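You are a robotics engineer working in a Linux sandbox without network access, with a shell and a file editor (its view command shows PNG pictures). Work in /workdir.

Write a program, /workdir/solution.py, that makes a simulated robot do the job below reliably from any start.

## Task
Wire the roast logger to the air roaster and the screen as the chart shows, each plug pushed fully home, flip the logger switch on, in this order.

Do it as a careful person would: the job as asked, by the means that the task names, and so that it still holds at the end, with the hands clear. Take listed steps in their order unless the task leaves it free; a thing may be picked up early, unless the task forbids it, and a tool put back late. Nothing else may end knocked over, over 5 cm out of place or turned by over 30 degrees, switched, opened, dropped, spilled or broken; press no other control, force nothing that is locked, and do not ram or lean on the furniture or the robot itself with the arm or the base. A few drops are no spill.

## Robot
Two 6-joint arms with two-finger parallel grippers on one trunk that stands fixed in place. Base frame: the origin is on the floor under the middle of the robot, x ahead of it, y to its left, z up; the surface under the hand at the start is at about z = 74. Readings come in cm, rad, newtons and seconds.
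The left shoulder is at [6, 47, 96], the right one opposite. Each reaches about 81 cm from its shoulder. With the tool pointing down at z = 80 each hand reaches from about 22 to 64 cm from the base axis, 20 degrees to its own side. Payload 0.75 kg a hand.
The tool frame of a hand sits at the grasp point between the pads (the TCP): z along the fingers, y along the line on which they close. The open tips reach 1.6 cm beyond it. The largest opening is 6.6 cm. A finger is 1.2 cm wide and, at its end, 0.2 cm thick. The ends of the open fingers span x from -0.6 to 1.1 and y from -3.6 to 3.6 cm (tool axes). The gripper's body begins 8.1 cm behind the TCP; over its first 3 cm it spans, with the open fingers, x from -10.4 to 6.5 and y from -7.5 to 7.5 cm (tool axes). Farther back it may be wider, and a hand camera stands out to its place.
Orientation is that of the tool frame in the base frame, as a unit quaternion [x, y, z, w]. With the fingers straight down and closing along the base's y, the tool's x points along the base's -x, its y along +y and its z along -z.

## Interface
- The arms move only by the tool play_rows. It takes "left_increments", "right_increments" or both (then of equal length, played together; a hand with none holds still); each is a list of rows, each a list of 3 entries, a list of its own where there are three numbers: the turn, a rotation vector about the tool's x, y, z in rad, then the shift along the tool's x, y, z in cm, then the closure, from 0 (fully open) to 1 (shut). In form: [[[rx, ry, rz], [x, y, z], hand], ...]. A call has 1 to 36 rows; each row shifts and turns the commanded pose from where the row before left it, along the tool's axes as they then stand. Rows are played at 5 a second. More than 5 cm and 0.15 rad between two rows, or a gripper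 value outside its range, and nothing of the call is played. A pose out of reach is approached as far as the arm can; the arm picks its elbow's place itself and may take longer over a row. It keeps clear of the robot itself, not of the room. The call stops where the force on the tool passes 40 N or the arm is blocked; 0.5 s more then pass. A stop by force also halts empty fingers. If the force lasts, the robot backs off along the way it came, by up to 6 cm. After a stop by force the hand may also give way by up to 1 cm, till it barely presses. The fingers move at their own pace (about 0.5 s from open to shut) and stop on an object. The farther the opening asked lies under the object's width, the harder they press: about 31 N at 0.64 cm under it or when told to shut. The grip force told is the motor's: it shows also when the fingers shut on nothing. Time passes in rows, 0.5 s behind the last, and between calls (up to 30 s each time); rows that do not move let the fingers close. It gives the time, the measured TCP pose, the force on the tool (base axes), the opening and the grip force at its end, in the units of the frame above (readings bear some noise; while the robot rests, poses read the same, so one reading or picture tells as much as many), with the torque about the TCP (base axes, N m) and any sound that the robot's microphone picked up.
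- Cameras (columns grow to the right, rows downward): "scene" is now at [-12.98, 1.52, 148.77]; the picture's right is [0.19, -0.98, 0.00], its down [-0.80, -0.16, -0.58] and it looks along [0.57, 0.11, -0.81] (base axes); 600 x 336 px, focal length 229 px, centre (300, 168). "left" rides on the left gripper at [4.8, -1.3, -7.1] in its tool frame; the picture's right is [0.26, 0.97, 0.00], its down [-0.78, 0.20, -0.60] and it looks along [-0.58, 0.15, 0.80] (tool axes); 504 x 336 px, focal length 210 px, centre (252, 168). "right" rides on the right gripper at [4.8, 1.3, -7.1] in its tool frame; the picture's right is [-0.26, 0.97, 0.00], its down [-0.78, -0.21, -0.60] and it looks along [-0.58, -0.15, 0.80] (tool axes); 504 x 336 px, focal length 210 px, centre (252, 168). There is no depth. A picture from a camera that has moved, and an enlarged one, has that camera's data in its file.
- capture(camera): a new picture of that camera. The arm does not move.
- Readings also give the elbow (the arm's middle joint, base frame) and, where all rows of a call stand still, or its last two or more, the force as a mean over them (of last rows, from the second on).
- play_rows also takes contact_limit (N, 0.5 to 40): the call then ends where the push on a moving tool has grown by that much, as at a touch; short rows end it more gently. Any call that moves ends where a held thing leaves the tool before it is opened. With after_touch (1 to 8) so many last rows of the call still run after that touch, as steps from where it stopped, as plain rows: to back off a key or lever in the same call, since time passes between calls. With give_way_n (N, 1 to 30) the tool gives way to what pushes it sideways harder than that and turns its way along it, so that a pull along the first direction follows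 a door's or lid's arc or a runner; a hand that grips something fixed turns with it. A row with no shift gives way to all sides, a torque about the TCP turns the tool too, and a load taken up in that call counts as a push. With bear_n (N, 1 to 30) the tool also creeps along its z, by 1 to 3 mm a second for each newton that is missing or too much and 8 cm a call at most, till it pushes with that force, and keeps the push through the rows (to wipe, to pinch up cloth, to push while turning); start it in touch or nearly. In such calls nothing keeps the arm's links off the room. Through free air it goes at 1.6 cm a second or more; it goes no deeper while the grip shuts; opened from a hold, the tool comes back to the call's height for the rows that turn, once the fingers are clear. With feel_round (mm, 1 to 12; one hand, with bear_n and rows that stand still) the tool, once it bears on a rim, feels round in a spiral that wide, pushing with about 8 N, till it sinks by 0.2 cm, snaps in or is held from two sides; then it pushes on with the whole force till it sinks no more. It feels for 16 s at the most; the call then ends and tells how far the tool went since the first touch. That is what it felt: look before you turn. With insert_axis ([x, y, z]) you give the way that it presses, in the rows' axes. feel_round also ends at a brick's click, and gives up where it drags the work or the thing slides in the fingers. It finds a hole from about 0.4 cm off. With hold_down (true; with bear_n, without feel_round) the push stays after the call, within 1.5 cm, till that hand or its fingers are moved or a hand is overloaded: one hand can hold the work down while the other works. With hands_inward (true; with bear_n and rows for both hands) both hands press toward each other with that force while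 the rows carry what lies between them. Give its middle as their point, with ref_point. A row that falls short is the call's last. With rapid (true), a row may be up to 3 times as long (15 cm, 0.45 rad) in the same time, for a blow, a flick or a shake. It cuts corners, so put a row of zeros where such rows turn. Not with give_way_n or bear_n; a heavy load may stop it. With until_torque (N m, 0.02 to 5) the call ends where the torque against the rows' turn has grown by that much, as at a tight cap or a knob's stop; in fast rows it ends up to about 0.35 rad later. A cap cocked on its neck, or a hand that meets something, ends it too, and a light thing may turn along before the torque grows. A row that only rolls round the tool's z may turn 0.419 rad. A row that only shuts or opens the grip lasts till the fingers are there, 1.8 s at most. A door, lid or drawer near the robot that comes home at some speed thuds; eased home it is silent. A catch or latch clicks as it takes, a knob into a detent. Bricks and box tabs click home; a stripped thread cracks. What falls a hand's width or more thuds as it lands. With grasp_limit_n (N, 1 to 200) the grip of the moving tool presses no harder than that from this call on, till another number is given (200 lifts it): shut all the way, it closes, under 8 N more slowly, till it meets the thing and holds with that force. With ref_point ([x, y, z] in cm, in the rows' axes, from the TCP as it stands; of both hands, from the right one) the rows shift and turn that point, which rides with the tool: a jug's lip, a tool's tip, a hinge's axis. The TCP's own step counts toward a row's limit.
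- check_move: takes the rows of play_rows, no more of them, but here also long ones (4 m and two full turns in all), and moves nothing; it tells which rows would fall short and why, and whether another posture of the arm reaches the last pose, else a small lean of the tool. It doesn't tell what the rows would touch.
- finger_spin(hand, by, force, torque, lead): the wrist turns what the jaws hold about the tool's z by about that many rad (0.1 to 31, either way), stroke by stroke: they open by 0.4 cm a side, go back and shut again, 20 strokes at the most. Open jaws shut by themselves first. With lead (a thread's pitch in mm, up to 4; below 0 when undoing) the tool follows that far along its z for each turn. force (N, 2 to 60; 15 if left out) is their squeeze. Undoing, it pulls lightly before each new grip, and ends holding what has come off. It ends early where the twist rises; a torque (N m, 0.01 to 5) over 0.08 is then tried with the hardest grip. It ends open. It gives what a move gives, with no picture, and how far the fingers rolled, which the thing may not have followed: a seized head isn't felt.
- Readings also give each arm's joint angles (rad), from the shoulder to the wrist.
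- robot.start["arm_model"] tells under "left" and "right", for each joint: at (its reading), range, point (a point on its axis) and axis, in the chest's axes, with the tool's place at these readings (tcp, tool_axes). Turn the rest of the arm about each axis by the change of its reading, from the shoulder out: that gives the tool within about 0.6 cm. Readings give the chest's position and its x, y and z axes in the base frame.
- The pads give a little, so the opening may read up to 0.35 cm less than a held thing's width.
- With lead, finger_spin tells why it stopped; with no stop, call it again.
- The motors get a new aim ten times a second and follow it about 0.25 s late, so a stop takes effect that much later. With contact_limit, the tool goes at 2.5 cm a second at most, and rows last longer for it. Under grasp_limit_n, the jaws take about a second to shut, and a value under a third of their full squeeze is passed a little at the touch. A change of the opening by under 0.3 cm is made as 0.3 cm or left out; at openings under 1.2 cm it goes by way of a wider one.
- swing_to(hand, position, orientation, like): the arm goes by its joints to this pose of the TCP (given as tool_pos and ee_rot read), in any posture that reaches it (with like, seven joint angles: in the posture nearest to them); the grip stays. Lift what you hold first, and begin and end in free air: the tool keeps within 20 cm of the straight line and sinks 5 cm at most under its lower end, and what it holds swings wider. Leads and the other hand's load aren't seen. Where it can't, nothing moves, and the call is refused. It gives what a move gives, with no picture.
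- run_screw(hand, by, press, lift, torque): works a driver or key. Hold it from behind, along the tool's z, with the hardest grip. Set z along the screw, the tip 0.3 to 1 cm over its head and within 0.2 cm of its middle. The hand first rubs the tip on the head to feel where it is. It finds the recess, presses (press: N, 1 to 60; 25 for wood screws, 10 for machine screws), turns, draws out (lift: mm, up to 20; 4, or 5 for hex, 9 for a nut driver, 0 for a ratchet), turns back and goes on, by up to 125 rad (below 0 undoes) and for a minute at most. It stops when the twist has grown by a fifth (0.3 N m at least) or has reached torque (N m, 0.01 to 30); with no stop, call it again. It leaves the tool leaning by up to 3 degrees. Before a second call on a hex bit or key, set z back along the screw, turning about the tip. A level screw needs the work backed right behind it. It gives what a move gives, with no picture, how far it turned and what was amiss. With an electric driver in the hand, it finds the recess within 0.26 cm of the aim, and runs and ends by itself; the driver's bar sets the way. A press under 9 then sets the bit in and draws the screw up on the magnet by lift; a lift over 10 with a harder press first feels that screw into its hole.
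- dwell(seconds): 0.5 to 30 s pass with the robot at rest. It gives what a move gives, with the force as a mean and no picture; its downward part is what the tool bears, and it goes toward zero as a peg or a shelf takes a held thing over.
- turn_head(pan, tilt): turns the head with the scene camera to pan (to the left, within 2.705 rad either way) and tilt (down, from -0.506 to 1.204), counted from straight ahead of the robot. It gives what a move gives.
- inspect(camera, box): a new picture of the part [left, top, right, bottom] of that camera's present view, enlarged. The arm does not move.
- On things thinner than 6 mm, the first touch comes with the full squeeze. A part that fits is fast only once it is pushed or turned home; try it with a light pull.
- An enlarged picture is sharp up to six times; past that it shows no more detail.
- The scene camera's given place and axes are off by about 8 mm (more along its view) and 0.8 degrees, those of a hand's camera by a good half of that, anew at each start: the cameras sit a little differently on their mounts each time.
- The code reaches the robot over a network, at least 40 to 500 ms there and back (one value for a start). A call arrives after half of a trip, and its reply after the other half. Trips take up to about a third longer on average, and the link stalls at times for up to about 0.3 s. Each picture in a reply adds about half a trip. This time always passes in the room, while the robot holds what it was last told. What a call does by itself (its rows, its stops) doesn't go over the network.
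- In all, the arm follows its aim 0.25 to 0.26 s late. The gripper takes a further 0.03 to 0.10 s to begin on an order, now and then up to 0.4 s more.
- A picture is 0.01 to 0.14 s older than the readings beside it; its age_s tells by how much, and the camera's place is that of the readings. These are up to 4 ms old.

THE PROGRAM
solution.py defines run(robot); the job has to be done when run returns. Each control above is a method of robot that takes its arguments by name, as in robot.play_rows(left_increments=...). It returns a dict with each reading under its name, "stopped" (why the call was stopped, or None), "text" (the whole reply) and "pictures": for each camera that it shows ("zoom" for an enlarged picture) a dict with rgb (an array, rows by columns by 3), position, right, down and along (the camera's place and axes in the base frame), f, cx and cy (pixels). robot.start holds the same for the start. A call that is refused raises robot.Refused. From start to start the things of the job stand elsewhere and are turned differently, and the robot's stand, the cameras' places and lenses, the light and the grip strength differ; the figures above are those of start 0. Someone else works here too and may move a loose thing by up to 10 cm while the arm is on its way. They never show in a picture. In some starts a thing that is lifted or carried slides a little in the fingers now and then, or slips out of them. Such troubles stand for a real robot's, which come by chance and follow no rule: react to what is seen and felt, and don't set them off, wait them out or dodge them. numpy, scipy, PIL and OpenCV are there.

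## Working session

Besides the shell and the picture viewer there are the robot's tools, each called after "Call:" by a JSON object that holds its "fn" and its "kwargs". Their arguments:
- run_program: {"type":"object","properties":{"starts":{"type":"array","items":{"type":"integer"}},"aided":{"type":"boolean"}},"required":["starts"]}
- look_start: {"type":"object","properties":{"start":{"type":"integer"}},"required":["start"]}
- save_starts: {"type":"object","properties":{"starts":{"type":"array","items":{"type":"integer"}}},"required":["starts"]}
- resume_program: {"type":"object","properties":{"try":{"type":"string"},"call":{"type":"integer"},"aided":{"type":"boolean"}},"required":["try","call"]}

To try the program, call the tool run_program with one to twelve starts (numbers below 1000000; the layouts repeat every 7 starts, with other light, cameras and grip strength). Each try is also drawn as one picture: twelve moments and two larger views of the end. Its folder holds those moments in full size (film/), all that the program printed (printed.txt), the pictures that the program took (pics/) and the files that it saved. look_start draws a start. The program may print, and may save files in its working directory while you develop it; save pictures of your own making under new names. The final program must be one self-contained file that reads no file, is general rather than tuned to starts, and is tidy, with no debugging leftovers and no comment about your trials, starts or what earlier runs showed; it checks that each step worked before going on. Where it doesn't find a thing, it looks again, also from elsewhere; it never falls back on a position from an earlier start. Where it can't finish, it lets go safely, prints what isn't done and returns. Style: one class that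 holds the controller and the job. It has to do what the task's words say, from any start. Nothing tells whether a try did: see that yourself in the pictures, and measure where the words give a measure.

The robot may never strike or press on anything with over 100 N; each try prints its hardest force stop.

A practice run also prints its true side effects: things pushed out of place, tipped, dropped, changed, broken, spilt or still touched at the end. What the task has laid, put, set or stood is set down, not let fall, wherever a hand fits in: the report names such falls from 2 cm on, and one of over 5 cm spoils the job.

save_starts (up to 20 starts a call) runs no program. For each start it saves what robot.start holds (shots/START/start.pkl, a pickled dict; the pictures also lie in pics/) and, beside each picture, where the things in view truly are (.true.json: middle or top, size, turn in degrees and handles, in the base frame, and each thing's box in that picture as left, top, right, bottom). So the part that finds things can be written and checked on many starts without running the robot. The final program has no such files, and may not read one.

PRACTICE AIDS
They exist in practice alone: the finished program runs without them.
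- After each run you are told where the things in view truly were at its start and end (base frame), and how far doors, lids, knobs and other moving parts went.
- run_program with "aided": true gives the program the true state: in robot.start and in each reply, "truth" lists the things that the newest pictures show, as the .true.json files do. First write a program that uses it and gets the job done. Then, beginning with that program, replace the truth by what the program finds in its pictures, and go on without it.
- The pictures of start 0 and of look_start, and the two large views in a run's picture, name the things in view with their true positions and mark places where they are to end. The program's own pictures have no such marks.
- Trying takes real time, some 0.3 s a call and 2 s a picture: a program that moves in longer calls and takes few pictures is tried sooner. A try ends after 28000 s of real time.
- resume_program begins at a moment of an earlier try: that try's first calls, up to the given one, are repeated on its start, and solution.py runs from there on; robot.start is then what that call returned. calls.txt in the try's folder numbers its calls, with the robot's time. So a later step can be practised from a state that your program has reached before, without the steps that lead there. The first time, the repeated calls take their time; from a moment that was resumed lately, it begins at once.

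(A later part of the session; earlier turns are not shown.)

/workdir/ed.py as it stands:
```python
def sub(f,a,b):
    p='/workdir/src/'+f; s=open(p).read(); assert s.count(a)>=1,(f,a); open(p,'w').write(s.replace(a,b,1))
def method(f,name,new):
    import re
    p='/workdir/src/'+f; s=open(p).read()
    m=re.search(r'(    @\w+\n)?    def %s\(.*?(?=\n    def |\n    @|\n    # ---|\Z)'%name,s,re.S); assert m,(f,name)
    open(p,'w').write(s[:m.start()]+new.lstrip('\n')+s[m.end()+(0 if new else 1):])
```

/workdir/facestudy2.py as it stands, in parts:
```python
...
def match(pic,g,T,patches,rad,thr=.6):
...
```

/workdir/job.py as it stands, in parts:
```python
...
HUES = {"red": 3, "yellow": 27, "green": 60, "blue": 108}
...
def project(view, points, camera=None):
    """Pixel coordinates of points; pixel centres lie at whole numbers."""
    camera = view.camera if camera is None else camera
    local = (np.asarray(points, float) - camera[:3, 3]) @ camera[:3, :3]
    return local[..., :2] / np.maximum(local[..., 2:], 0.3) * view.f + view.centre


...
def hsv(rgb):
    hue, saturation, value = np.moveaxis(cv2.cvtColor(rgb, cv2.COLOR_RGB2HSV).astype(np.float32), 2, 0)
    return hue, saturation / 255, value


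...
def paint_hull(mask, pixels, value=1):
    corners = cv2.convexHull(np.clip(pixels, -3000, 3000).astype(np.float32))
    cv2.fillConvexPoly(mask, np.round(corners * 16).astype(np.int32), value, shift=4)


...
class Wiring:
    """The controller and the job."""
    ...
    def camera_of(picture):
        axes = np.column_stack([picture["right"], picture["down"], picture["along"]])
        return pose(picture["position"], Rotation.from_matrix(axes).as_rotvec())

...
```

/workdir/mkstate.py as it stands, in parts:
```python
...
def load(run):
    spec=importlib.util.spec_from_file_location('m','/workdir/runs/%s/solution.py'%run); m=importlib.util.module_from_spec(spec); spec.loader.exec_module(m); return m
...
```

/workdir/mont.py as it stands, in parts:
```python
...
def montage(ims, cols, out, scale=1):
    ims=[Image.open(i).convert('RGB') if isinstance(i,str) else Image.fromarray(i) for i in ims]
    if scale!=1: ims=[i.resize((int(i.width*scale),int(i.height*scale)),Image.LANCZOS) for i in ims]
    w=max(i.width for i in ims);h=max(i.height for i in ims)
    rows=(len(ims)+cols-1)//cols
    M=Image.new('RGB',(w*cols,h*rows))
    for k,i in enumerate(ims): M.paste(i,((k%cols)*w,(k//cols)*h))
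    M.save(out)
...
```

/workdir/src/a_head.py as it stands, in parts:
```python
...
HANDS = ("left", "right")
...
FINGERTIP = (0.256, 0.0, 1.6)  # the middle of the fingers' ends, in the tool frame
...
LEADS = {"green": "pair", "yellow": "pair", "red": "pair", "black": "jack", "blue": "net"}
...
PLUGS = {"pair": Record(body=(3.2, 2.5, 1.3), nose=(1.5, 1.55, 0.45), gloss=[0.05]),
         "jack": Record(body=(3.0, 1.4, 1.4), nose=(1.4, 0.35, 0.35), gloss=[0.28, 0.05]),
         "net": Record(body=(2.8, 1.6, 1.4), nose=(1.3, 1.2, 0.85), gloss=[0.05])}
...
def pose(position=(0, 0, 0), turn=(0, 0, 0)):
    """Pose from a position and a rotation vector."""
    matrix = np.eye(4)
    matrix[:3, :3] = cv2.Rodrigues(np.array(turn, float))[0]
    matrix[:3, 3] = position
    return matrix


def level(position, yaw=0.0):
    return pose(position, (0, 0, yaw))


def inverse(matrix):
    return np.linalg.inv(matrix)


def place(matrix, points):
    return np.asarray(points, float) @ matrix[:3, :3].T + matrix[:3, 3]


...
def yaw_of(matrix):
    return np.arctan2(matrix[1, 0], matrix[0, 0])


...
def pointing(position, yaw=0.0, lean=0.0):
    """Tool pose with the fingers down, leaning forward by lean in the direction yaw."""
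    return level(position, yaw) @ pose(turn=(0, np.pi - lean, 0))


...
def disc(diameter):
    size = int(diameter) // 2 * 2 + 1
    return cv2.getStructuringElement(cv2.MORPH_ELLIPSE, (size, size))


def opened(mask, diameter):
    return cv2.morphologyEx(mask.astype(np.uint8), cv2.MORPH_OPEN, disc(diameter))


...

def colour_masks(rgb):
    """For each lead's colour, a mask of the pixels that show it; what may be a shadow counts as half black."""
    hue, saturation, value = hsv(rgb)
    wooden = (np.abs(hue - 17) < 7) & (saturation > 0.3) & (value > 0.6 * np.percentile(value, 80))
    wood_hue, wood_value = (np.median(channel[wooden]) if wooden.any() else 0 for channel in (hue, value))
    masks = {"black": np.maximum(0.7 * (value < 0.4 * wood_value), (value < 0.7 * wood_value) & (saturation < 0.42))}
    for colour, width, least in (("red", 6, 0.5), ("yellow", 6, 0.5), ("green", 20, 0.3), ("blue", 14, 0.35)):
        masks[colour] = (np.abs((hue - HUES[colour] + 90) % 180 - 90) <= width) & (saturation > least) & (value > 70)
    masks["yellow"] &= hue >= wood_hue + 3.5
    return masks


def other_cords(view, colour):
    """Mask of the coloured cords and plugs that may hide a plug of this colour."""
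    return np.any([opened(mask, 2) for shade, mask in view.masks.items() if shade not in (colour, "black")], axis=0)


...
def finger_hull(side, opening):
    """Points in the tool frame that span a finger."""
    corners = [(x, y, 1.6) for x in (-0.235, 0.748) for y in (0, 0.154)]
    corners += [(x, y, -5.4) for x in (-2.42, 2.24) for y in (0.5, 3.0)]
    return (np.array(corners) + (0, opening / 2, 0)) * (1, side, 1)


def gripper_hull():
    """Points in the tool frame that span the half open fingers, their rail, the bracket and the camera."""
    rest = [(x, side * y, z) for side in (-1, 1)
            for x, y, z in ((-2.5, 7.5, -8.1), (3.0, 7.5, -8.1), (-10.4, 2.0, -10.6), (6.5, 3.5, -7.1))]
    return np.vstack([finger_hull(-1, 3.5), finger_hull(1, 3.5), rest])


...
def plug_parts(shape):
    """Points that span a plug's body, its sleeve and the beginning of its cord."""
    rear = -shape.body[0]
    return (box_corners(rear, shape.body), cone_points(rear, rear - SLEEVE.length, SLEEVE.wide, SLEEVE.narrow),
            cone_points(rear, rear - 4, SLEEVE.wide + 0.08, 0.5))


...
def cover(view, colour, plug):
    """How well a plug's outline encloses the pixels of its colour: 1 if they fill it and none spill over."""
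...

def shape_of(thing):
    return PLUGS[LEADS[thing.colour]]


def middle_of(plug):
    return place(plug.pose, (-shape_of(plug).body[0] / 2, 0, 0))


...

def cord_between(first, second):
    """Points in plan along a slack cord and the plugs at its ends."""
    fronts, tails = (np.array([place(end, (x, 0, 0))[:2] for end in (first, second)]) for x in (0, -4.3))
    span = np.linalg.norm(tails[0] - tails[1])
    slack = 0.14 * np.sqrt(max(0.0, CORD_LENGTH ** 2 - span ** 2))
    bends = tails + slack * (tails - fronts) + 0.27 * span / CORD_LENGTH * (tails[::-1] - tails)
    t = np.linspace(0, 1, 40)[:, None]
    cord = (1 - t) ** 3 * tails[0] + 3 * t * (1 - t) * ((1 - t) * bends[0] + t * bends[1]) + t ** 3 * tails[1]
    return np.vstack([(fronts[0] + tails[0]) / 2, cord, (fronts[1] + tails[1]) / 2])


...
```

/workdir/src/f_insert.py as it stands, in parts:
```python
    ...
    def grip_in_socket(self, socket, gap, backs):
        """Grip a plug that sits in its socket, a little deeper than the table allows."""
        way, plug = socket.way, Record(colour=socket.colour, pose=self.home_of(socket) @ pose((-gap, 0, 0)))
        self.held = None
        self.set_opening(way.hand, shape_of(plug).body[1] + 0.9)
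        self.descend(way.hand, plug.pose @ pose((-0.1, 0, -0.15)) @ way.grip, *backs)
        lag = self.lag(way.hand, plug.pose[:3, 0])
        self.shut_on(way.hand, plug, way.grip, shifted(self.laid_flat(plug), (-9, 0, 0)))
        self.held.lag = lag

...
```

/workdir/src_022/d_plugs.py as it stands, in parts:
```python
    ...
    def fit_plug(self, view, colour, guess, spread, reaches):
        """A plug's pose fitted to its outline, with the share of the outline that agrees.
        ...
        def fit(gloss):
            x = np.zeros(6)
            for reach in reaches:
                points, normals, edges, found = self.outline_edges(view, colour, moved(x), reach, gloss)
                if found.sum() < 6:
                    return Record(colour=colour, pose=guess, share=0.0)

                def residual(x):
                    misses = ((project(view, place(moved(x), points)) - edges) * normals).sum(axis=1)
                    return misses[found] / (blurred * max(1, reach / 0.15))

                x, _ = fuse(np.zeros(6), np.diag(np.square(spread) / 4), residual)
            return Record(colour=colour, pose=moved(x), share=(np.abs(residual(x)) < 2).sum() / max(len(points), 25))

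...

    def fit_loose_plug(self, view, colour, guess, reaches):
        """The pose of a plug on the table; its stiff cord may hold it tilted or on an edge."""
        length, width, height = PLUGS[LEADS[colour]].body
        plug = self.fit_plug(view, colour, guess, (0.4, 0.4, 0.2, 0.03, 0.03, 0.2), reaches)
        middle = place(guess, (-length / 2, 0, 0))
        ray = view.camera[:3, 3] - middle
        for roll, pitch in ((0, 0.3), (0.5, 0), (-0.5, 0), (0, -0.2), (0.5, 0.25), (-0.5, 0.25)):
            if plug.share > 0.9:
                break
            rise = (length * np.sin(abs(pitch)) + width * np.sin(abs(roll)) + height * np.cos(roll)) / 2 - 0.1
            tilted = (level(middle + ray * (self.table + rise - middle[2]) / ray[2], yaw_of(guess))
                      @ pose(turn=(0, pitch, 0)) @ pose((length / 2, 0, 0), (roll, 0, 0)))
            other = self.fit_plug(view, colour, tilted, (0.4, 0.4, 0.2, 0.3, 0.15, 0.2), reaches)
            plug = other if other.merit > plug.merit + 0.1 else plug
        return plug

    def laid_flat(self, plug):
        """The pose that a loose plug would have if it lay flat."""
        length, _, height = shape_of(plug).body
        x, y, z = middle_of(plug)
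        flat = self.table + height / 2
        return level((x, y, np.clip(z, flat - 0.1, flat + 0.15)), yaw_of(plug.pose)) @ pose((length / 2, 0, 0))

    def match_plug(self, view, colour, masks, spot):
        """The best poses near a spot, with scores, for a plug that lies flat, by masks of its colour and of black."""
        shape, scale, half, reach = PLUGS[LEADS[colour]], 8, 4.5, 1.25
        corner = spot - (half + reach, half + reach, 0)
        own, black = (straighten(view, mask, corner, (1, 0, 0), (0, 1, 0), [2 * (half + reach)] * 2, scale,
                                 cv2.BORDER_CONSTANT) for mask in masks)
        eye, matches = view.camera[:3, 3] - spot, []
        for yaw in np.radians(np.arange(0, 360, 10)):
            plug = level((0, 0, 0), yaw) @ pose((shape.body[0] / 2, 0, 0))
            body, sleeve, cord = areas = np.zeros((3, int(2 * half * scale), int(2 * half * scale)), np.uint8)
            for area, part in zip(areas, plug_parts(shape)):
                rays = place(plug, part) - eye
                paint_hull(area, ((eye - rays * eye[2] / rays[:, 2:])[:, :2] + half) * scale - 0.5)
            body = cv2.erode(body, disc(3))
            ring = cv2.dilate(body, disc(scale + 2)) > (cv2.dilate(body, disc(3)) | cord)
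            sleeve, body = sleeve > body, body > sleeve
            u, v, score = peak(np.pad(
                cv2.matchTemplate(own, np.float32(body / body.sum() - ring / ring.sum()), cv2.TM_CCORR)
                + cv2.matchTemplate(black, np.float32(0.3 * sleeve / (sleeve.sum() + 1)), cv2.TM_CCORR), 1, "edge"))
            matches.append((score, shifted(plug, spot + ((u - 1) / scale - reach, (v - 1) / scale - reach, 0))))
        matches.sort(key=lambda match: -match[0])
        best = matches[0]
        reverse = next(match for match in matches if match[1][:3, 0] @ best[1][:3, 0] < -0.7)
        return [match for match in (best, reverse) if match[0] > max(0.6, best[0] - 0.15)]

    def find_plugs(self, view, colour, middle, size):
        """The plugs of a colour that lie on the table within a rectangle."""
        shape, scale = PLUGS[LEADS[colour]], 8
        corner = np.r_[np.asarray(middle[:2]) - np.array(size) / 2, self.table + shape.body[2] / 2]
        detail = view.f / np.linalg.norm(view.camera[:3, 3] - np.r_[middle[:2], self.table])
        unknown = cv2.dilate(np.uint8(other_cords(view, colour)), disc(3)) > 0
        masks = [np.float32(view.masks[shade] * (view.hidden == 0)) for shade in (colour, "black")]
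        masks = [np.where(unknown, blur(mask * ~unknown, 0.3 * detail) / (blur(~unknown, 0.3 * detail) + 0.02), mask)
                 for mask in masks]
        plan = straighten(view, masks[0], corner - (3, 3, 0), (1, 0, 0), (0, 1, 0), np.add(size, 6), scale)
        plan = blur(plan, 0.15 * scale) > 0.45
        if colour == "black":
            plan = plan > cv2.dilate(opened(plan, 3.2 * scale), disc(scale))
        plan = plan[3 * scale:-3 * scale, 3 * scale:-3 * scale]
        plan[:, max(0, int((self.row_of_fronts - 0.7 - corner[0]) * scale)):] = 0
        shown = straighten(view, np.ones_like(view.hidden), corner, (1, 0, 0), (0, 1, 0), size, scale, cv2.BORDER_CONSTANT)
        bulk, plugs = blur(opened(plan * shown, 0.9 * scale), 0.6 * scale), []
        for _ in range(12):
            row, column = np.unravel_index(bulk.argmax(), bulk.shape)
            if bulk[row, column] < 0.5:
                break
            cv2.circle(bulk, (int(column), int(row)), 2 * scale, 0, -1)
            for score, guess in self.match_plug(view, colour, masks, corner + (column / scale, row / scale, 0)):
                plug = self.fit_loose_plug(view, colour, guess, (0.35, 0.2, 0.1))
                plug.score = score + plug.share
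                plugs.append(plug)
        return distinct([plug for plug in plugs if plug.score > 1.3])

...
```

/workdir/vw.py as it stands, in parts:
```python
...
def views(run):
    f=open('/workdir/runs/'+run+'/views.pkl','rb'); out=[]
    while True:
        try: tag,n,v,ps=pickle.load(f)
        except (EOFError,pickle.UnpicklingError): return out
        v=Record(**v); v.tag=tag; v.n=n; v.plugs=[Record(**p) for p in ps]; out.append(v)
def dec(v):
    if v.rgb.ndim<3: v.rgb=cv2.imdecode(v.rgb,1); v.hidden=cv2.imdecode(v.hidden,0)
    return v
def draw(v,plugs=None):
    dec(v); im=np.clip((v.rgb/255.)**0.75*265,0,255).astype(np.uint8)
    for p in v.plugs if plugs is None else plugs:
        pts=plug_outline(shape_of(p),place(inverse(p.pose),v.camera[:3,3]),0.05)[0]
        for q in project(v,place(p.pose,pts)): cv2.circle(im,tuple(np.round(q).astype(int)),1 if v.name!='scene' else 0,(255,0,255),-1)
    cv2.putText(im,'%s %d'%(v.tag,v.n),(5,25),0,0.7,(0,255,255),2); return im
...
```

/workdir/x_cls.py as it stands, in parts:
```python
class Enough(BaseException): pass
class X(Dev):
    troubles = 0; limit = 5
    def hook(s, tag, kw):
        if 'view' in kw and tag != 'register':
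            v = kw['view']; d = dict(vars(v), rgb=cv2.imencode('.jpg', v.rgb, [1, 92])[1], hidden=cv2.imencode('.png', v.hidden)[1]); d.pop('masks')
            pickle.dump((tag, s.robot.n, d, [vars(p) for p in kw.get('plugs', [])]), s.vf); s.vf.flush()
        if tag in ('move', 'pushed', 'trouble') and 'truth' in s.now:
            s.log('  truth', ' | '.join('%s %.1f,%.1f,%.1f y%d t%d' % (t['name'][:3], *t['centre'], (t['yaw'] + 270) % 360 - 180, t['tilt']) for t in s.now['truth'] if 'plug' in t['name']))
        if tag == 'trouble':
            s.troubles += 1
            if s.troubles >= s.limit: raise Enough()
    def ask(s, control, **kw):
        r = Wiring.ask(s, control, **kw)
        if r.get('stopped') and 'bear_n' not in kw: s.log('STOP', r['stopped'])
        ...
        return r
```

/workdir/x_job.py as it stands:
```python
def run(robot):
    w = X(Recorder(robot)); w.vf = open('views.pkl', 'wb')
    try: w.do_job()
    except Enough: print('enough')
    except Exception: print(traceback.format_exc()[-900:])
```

View /workdir/v/a.png

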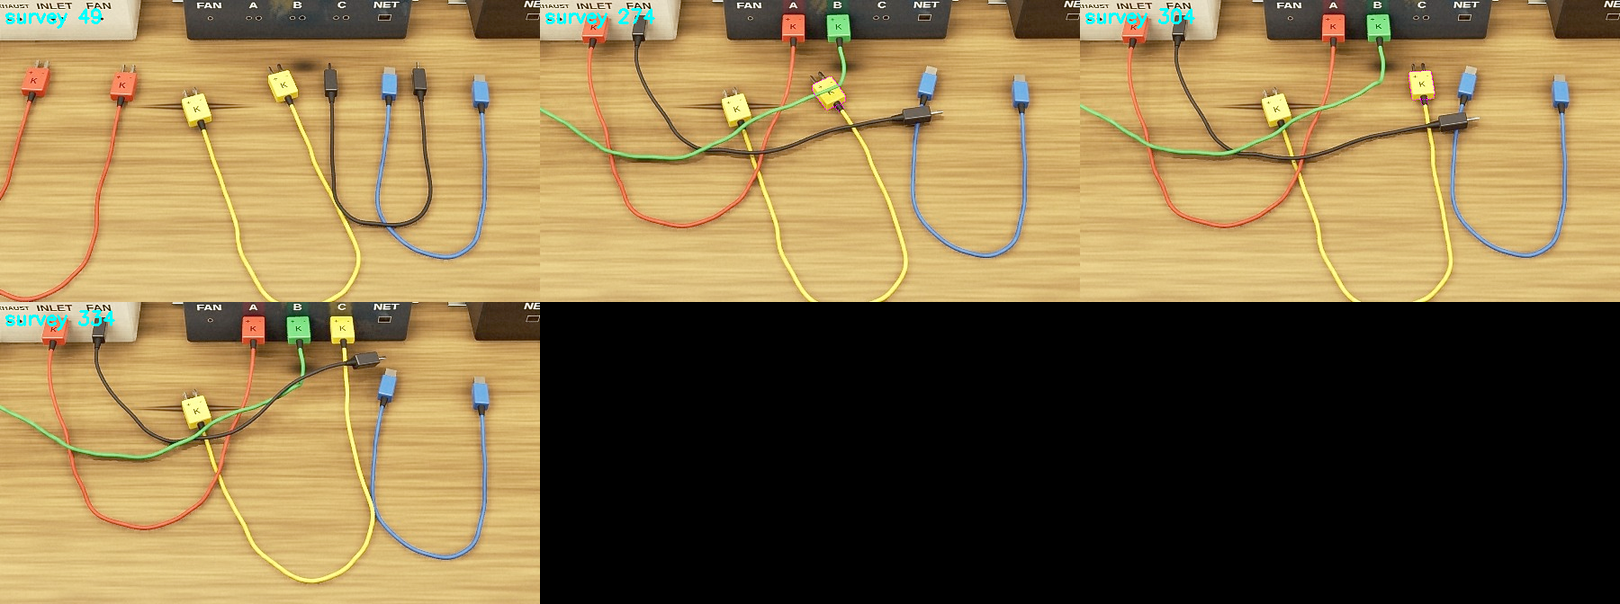

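Call:
{"fn": "save_starts", "kwargs": {"starts": [100,101,102,103,104,105,106,107,108,109,110,111,112,113,114,115,116,117,118,119]}}

```text
shots/100: start.pkl, pics/000_scene.true.json, pics/000_right.true.json, pics/000_left.true.json
shots/101: start.pkl, pics/000_scene.true.json, pics/000_right.true.json, pics/000_left.true.json
shots/102: start.pkl, pics/000_scene.true.json, pics/000_right.true.json, pics/000_left.true.json
shots/103: start.pkl, pics/000_scene.true.json, pics/000_right.true.json, pics/000_left.true.json
shots/104: start.pkl, pics/000_scene.true.json, pics/000_right.true.json, pics/000_left.true.json
shots/105: start.pkl, pics/000_scene.true.json, pics/000_right.true.json, pics/000_left.true.json
shots/106: start.pkl, pics/000_scene.true.json, pics/000_right.true.json, pics/000_left.true.json
shots/107: start.pkl, pics/000_scene.true.json, pics/000_right.true.json, pics/000_left.true.json
shots/108: start.pkl, pics/000_scene.true.json, pics/000_right.true.json, pics/000_left.true.json
shots/109: start.pkl, pics/000_scene.true.json, pics/000_right.true.json, pics/000_left.true.json
shots/110: start.pkl, pics/000_scene.true.json, pics/000_right.true.json, pics/000_left.true.json
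shots/111: start.pkl, pics/000_scene.true.json, pics/000_right.true.json, pics/000_left.true.json
shots/112: start.pkl, pics/000_scene.true.json, pics/000_right.true.json, pics/000_left.true.json
shots/113: start.pkl, pics/000_scene.true.json, pics/000_right.true.json, pics/000_left.true.json
shots/114: start.pkl, pics/000_scene.true.json, pics/000_right.true.json, pics/000_left.true.json
shots/115: start.pkl, pics/000_scene.true.json, pics/000_right.true.json, pics/000_left.true.json
shots/116: start.pkl, pics/000_scene.true.json, pics/000_right.true.json, pics/000_left.true.json
shots/117: start.pkl, pics/000_scene.true.json, pics/000_right.true.json, pics/000_left.true.json
shots/118: start.pkl, pics/000_scene.true.json, pics/000_right.true.json, pics/000_left.true.json
shots/119: start.pkl, pics/000_scene.true.json, pics/000_right.true.json, pics/000_left.true.json
```

```bash
cd /workdir && cat > t28.py <<'EOF'
import json,glob,pickle,os
from job import *
rows={}
for d in sorted(glob.glob('shots/*'),key=lambda d:int(d.split('/')[1])):
    st=pickle.load(open(d+'/start.pkl','rb'))
    for cam,p in st['pictures'].items():
        rgb=np.ascontiguousarray(p['rgb']); h,s,v=hsv(rgb)
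        ts=json.load(open(f'{d}/pics/000_{cam}.true.json'))['things']
        view=Record(camera=Wiring.camera_of(p),f=p['f'],centre=np.array([p['cx'],p['cy']])-.5)
        m=np.zeros(h.shape,np.uint8); paint_hull(m,project(view,[(x,y,74) for x in (28,50) for y in (-40,40)]))
        wooden=(m>0)&(np.abs(h-17)<8)&(s>0.3)&(v>60)
        if wooden.sum()<300: continue
        W=[np.median(c[wooden]) for c in (h,s,v)]; rows.setdefault((cam=='scene','wood'),[]).append(W+[np.percentile(h[wooden],97)-W[0],np.percentile(s[wooden],3)/W[1]])
        for t in ts:
            if 'plug' not in t['name'] or 'box' not in t: continue
            c=t['name'].split()[0]; l,tp,r,b=[int(round(x)) for x in t['box']]
            if l<2 or tp<2 or r>h.shape[1]-3 or b>h.shape[0]-3 or c=='black': continue
            sl=np.s_[tp:b+1,l:r+1]; dh=(h[sl]-HUES[c]+90)%180-90
            k=(np.abs(dh)<{'red':8,'yellow':12,'green':30,'blue':25}[c])&(s[sl]>0.15)&(v[sl]>60)&((h[sl]>W[0]+3) if c=='yellow' else True)
            k=cv2.erode(k.astype(np.uint8),np.ones((3,3)))>0
            if k.sum()<(4 if cam=='scene' else 25): continue
            rows.setdefault((cam=='scene',c),[]).append([np.median(dh[k])+HUES[c],np.median(s[sl][k]),np.median(v[sl][k]),np.median(dh[k])+HUES[c]-W[0],np.median(s[sl][k])/W[1]])
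np.set_printoptions(precision=2,suppress=True,linewidth=200)
for k,r in sorted(rows.items()): r=np.array(r); print(k,len(r),*np.percentile(r,[0,5,50,95,100],axis=0).T)
EOF
python3 t28.py
```

```text
(False, 'blue') 91 [106. 106. 108. 110. 111.] [0.48 0.51 0.59 0.64 0.65] [144.5 161.  195.  240.5 254. ] [87. 88. 92. 94. 96.] [0.8  0.86 0.99 1.15 1.2 ]
(False, 'green') 47 [54.  55.3 58.  61.  62. ] [0.43 0.44 0.49 0.53 0.55] [139.5  180.95 194.   219.5  253.  ] [38. 39. 41. 44. 46.] [0.74 0.76 0.83 0.94 0.96]
(False, 'red') 101 [4. 5. 5. 6. 9.] [0.65 0.7  0.75 0.79 0.81] [171. 192. 227. 251. 254.] [-13. -13. -11. -10.  -8.] [1.13 1.19 1.27 1.37 1.39]
(False, 'wood') 68 [15. 15. 17. 18. 19.] [0.5  0.53 0.59 0.63 0.64] [137.   157.35 181.   209.6  251.  ] [1. 1. 2. 4. 6.] [0.7  0.75 0.83 0.86 0.88]
(False, 'yellow') 115 [24. 25. 27. 30. 30.] [0.51 0.56 0.71 0.79 0.81] [192.  215.4 245.  255.  255. ] [ 9.  9. 10. 13. 14.] [0.88 0.99 1.2  1.32 1.41]
(True, 'blue') 67 [106.   106.15 109.   110.35 113.  ] [0.5  0.52 0.59 0.65 0.68] [144.5  154.15 183.   210.7  224.  ] [88. 89. 93. 95. 98.] [0.78 0.8  0.92 1.03 1.08]
(True, 'green') 68 [55. 55. 58. 61. 62.] [0.45 0.47 0.51 0.55 0.58] [145.5  168.68 187.   212.82 217.  ] [37.   39.   41.5  44.83 45.  ] [0.74 0.76 0.8  0.85 0.91]
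(True, 'red') 68 [4. 5. 5. 6. 7.] [0.67 0.73 0.76 0.8  0.8 ] [185.   195.35 214.5  241.47 250.  ] [-14. -12. -11. -10.  -9.] [1.12 1.16 1.2  1.24 1.3 ]
(True, 'wood') 34 [15. 15. 16. 18. 19.] [0.53 0.6  0.64 0.68 0.7 ] [146.   150.65 167.   190.7  200.  ] [1.  2.  3.5 5.  5. ] [0.81 0.82 0.86 0.89 0.9 ]
(True, 'yellow') 68 [24. 25. 26. 29. 30.] [0.6  0.62 0.71 0.77 0.78] [221.   226.05 245.5  255.   255.  ] [ 8.  9. 10. 12. 13.] [0.96 1.02 1.11 1.18 1.2 ]
```

```bash
cd /workdir && cat > /tmp/e.py <<'EOF'
from ed import *
import re
p='/workdir/src/a_head.py'; s=open(p).read()
a=s.index('def colour_masks'); b=s.index('def other_cords')
s=s[:a]+'''def colour_masks(rgb):
    """For each lead's colour, a mask of the pixels that show it; what may be a shadow counts as half black."""
    hue, saturation, value = channels = hsv(rgb)
    wooden = (np.abs(hue - 17) < 7) & (saturation > 0.3) & (value > 0.6 * np.percentile(value, 80))
    wood_hue, wood_saturation, wood_value = (np.median(channel[wooden]) if wooden.any() else 0 for channel in channels)
    matt = (value < 0.7 * wood_value) & (saturation < 0.42)
    glossy = (value < 0.9 * wood_value) & (saturation < 0.45 * wood_saturation)
    masks = {"black": np.maximum(0.7 * (value < 0.4 * wood_value), matt | glossy)}
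    for colour, width, least in (("red", 6, 0.42), ("yellow", 7, 0.28), ("green", 20, 0.24), ("blue", 14, 0.3)):
        masks[colour] = (np.abs((hue - HUES[colour] + 90) % 180 - 90) <= width) & (saturation > least) & (value > 70)
    masks["yellow"] &= hue >= wood_hue + np.where(saturation > 0.9 * wood_saturation, 3.5, 5.5)
    return masks


'''+s[b:]
s=s.replace('''def shape_of(thing):''','''def crossed(view, plug, with_sleeve):
    """Whether another cord runs over a plug."""
    body, sleeve, _ = plug_parts(shape_of(plug))
    foreign = other_cords(view, plug.colour)
    shares = []
    for part in (body, sleeve)[:1 + with_sleeve]:
        area = np.zeros_like(view.hidden)
        paint_hull(area, project(view, place(plug.pose, part)))
        area = cv2.erode(area, disc(7)) > view.hidden
        shares.append((foreign & area).sum() / (area.sum() + 1))
    return max(shares) > 0.08 or (plug.colour != "black" and cover(view, plug.colour, plug.pose) < 0.68)


def shape_of(thing):''')
s=s.replace('''def cord_between''','''def pinch_behind(plug, lean, turn):
    """The tool's pose in the frame of a plug whose cord it pinches just behind the sleeve."""
    length, _, height = shape_of(plug).body
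    return pointing((-length - 2.1, 0, 0.15 - height / 2), turn, lean) @ inverse(pose(FINGERTIP))


def cord_between''')
s=s.replace('''    return np.vstack([finger_hull(-1, 3.5), finger_hull(1, 3.5), rest])
''','''    fingers = np.array([finger_hull(side, 3.5) for side in (-1, 1)])
    return np.vstack([*np.linspace(fingers[:, :4], fingers[:, 4:], 8).reshape(-1, 3), *rest])
''')
open(p,'w').write(s)

method('d_plugs.py','fit_loose_plug','''    def fit_loose_plug(self, view, colour, guess, reaches):
        """The pose of a plug on the table; cords may hold it tilted, on an edge or even in the air."""
        length, width, height = PLUGS[LEADS[colour]].body
        plug = self.fit_plug(view, colour, guess, (0.4, 0.4, 0.2, 0.03, 0.03, 0.2), reaches)
        middle = place(guess, (-length / 2, 0, 0))
        ray = view.camera[:3, 3] - middle
        tilts = [(0, 0.3, 0), (0.5, 0, 0), (-0.5, 0, 0), (0, -0.2, 0), (0.5, 0.25, 0), (-0.5, 0.25, 0)]
        if view.name in HANDS:
            tilts += [(0, 0.1, 0.8), (0, 0.6, 0), (0, 0.2, 1.7), (0, 0.2, 2.8), (0.6, 0.2, 2.3)]
        for roll, pitch, lift in tilts:
            if plug.share > 0.9 and plug.merit > 1.5:
                break
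            rise = lift + (length * np.sin(abs(pitch)) + width * np.sin(abs(roll)) + height * np.cos(roll)) / 2 - 0.1
            tilted = (level(middle + ray * (self.table + rise - middle[2]) / ray[2], yaw_of(guess))
                      @ pose(turn=(0, pitch, 0)) @ pose((length / 2, 0, 0), (roll, 0, 0)))
            spread = (0.4 + lift / 2, 0.4, 0.2 + lift / 2, 0.3, 0.15, 0.2)
            other = self.fit_plug(view, colour, tilted, spread, reaches)
            plug = other if other.merit > plug.merit + 0.1 else plug
        return plug
''')
method('d_plugs.py','laid_flat','''    def resting(self, plug):
        """The pose in which a loose plug is gripped: flat on the table, unless a cord plainly holds it up."""
        length, _, height = shape_of(plug).body
        x, y, z = middle_of(plug)
        rise, pitch = z - self.table - height / 2, -np.arcsin(plug.pose[2, 0])
        rise, pitch = (rise, np.clip(pitch, -0.2, 0.25)) if rise > 0.35 else (np.clip(rise, -0.1, 0.15), 0)
        return (level((x, y, self.table + height / 2 + rise), yaw_of(plug.pose))
                @ pose(turn=(0, pitch, 0)) @ pose((length / 2, 0, 0)))
''')
sub('d_plugs.py','''        unknown = cv2.dilate(np.uint8(other_cords(view, colour)), disc(3)) > 0
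''','''        foreign = np.uint8(other_cords(view, colour))
        unknown = cv2.dilate(foreign, disc(3)) > cv2.dilate(opened(foreign, 1.1 * detail), disc(5))
''')
sub('d_plugs.py','''        best = matches[0]
''','''        matches = [match for match in matches if place(match[1], (-5, 0, 0))[0] < self.row_of_fronts]
        best = matches[0]
''')
sub('d_plugs.py','''        reverse = next(match for match in matches if match[1][:3, 0] @ best[1][:3, 0] < -0.7)
        return [match for match in (best, reverse) if match[0] > max(0.6, best[0] - 0.15)]''','''        reverse = [match for match in matches if match[1][:3, 0] @ best[1][:3, 0] < -0.7]
        return [match for match in [best] + reverse[:1] if match[0] > max(0.55, best[0] - 0.15)]''')
sub('d_plugs.py','''if plug.score > 1.3])''','''if plug.score > 1.3 and plug.merit > 0.9])''')
sub('d_plugs.py','''pose=guess, share=0.0)''','''pose=guess, share=0.0)''')
for f in ('e_take.py','f_insert.py'):
    p='/workdir/src/'+f; s=open(p).read(); open(p,'w').write(s.replace('self.laid_flat(','self.resting('))
EOF
PYTHONPATH=/workdir python3 /tmp/e.py; ./build.sh x_cls.py x_job.py;  time python3 t25.py black,yellow,red,green,blue 020_start14 020_start16 022_start15 022_start17 022_start18
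```

```text
MISS 022_start17 survey 257 black [49.6, -12.8, 75.7] -74.0 54
FALSE 022_start17 survey 257 black [ 50.5 -13.   74.8] -134 score 1.62 share 0.80 merit 1.36
FALSE 022_start17 survey 361 black [35.7 17.  75.1] 89 score 1.45 share 0.88 merit 1.19
MISS 022_start18 survey 334 black [48.4, -10.9, 77.6] -73.0 73
FALSE 022_start18 survey 334 black [ 50.6 -10.9  75. ] -67 score 1.81 share 0.90 merit 1.57
hit 209 miss 2 false 3
real	1m32.071s
user	1m30.852s
sys	0m1.171s
```

```bash
cd /workdir && cat > /tmp/e.py <<'EOF'
p='/workdir/src/a_head.py'; s=open(p).read()
a=s.index('def crossed'); b=s.index('def shape_of')
s=s[:a]+'''def overlaid(view, plug):
    """The shares of a plug's body and of its sleeve that other cords run over."""
    body, sleeve, cord = areas = np.zeros((3, *view.hidden.shape), np.uint8)
    for area, part in zip(areas, plug_parts(shape_of(plug))):
        paint_hull(area, project(view, place(plug.pose, part)))
    detail = view.f / np.linalg.norm(view.camera[:3, 3] - middle_of(plug))
    body, sleeve = cv2.erode(body, disc(0.4 * detail)) > (cord | view.hidden), sleeve > view.hidden
    foreign = other_cords(view, plug.colour)
    if plug.colour != "black":
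        foreign |= opened(view.masks[plug.colour] == 0, 0.35 * detail) & body
    return [(foreign & area).sum() / (area.sum() + 1) for area in (body, sleeve)]


'''+s[b:]
s=s.replace('def gripper_hull','@cache\ndef gripper_hull')
open(p,'w').write(s)
EOF
python3 /tmp/e.py; ./build.sh x_cls.py x_job.py; cat > t29.py <<'EOF'
from vw import *
out=[]
for run in sys.argv[1:]:
    for v in views(run):
        if v.tag in('hover','hold') and v.plugs:
            dec(v); v.masks=colour_masks(v.rgb)
            p=v.plugs[0]; o=overlaid(v,p); out.append((max(o[0],o[1]*(v.tag=='hover')),run,v.tag,v.n,p.colour,np.round(o,2),round(getattr(p,'merit',0),2),draw(v,[p]) if max(o)>0.04 else None))
out.sort(key=lambda r:-r[0]); print(len(out))
for r in out[:16]: print(*r[1:7])
montage([r[7] for r in out[:12] if r[7] is not None],4,'v/a.png',0.7)
EOF
python3 t29.py 022_start15 022_start17 022_start18
```

```text
Traceback (most recent call last):
  File "/workdir/t29.py", line 7, in <module>
    p=v.plugs[0]; o=overlaid(v,p); out.append((max(o[0],o[1]*(v.tag=='hover')),run,v.tag,v.n,p.colour,np.round(o,2),round(getattr(p,'merit',0),2),draw(v,[p]) if max(o)>0.04 else None))
                    ~~~~~~~~^^^^^
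  File "/workdir/job.py", line 365, in overlaid
    foreign |= opened(view.masks[plug.colour] == 0, 0.35 * detail) & body
numpy._core._exceptions._UFuncOutputCastingError: Cannot cast ufunc 'bitwise_or' output from dtype('uint8') to dtype('bool') with casting rule 'same_kind'
```

View /workdir/v/a.png

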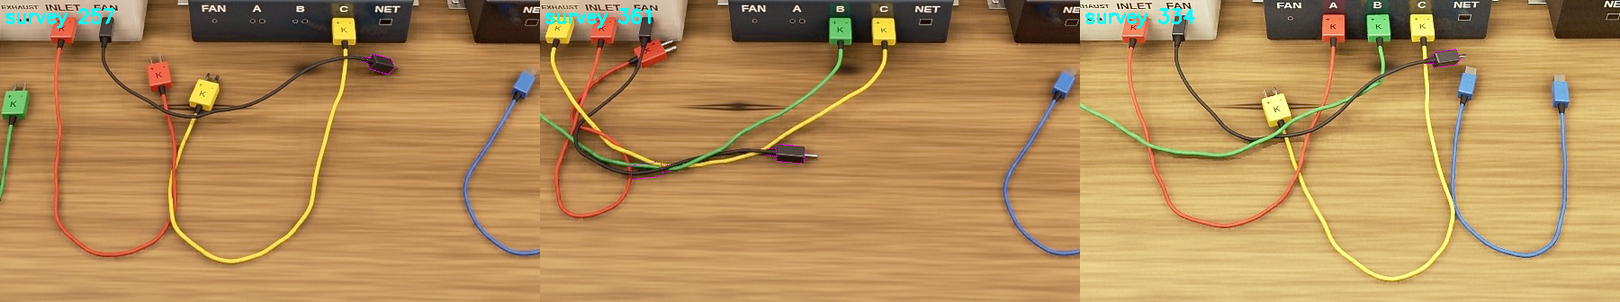

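```bash
cd /workdir && sed -i 's/foreign |= opened(view.masks\[plug.colour\] == 0, 0.35 \* detail) & body/foreign = foreign | (opened(view.masks[plug.colour] == 0, 0.35 * detail) \& body)/' src/a_head.py && ./build.sh x_cls.py x_job.py && python3 t29.py 022_start15 022_start17 022_start18
```

```text
195
022_start17 hold 318 green [0.99 0.  ] 1.03
022_start15 hold 460 blue [0.95 0.  ] 0.95
022_start15 hold 489 blue [0.94 0.  ] 1.03
022_start15 hold 486 blue [0.91 0.  ] 1.04
022_start15 hold 484 blue [0.91 0.  ] 0.92
022_start18 hold 246 green [0.9 0. ] 1.08
022_start15 hold 457 blue [0.88 0.  ] 1.1
022_start15 hold 455 blue [0.87 0.  ] 1.12
022_start15 hold 453 blue [0.84 0.  ] 1.17
022_start18 hover 277 black [0.82 0.15] 0.96
022_start15 hold 196 green [0.76 0.  ] 1.24
022_start18 hold 239 green [0.69 0.  ] 1.26
022_start17 hold 315 green [0.67 0.  ] 1.21
022_start18 hold 243 green [0.67 0.  ] 1.27
022_start15 hold 425 green [0.66 0.  ] 1.26
022_start17 hold 309 green [0.65 0.  ] 1.26
```

View /workdir/v/a.png

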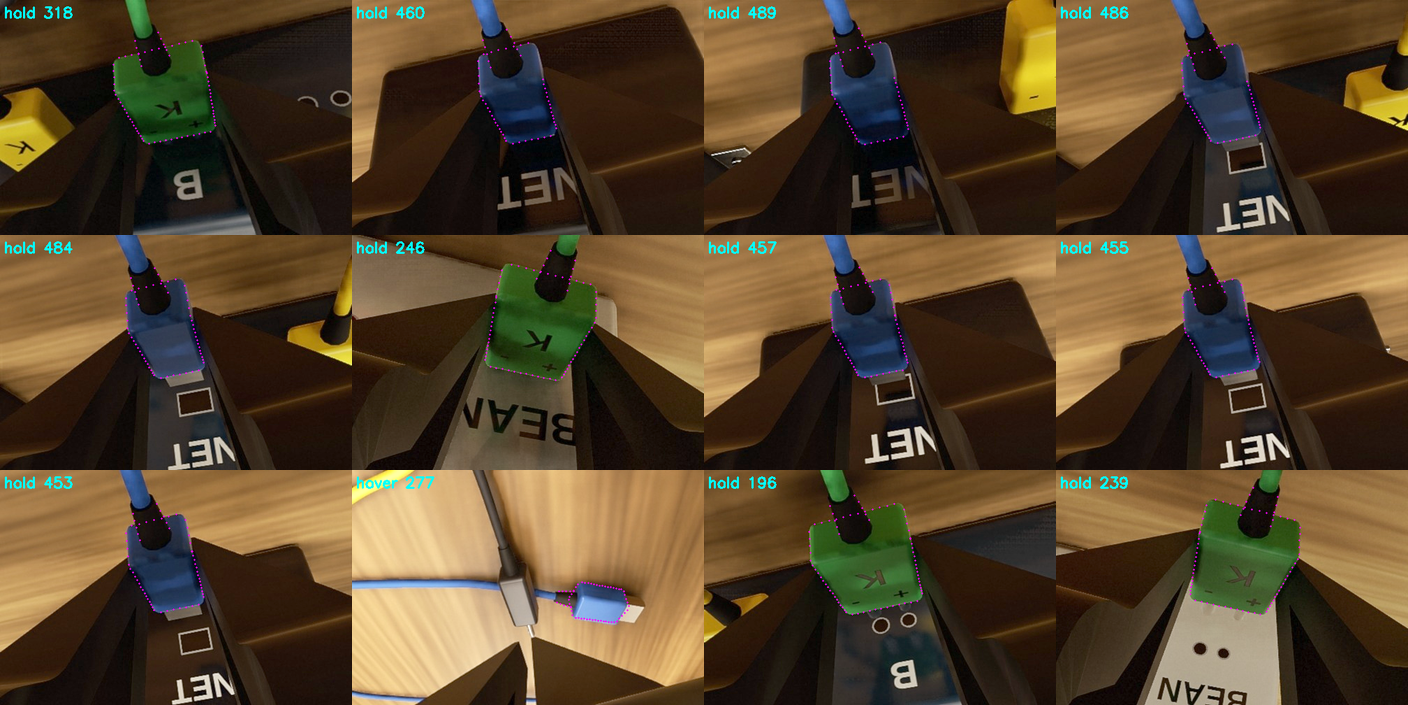

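```bash
cd /workdir && cat > /tmp/e.py <<'EOF'
from ed import *
sub('a_head.py','opened(view.masks[plug.colour] == 0, 0.35 * detail) & body','opened(view.masks["black"] > np.maximum(0.9, view.masks[plug.colour]), 0.3 * detail) & body')
sub('a_head.py','''    for colour, width, least in (("red", 6, 0.42), ("yellow", 7, 0.28), ("green", 20, 0.24), ("blue", 14, 0.3)):
        masks[colour] = (np.abs((hue - HUES[colour] + 90) % 180 - 90) <= width) & (saturation > least) & (value > 70)
''','''    for colour, width, pale, dark in (("red", 6, 0.42, 70), ("yellow", 7, 0.28, 70), ("green", 20, 0.24, 35), ("blue", 14, 0.3, 55)):
        masks[colour] = (np.abs((hue - HUES[colour] + 90) % 180 - 90) <= width) & (saturation > pale) & (value > dark)
''')
EOF
PYTHONPATH=/workdir python3 /tmp/e.py; ./build.sh x_cls.py x_job.py && python3 t29.py 022_start15 022_start17 022_start18 020_start16
```

```text
316
022_start18 hover 277 black [0.96 0.17] 0.96
020_start16 hover 230 black [0.4  0.19] 0
022_start18 hold 265 yellow [0.16 0.  ] 1.35
022_start18 hover 256 yellow [0.16 0.  ] 1.74
022_start18 hover 288 yellow [0.14 0.  ] 1.77
022_start18 hover 161 black [0.   0.02] 1.62
020_start16 hold 345 green [0. 0.] 0
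022_start18 hold 208 green [0. 0.] 1.78
022_start18 hold 210 green [0. 0.] 1.76
020_start16 hold 337 green [0. 0.] 0
020_start16 hold 325 green [0. 0.] 0
020_start16 hold 354 green [0. 0.] 0
020_start16 hold 329 green [0. 0.] 0
022_start15 hover 53 green [0. 0.] 1.76
022_start15 hold 62 green [0. 0.] 1.46
022_start15 hold 64 green [0. 0.] 1.52
```

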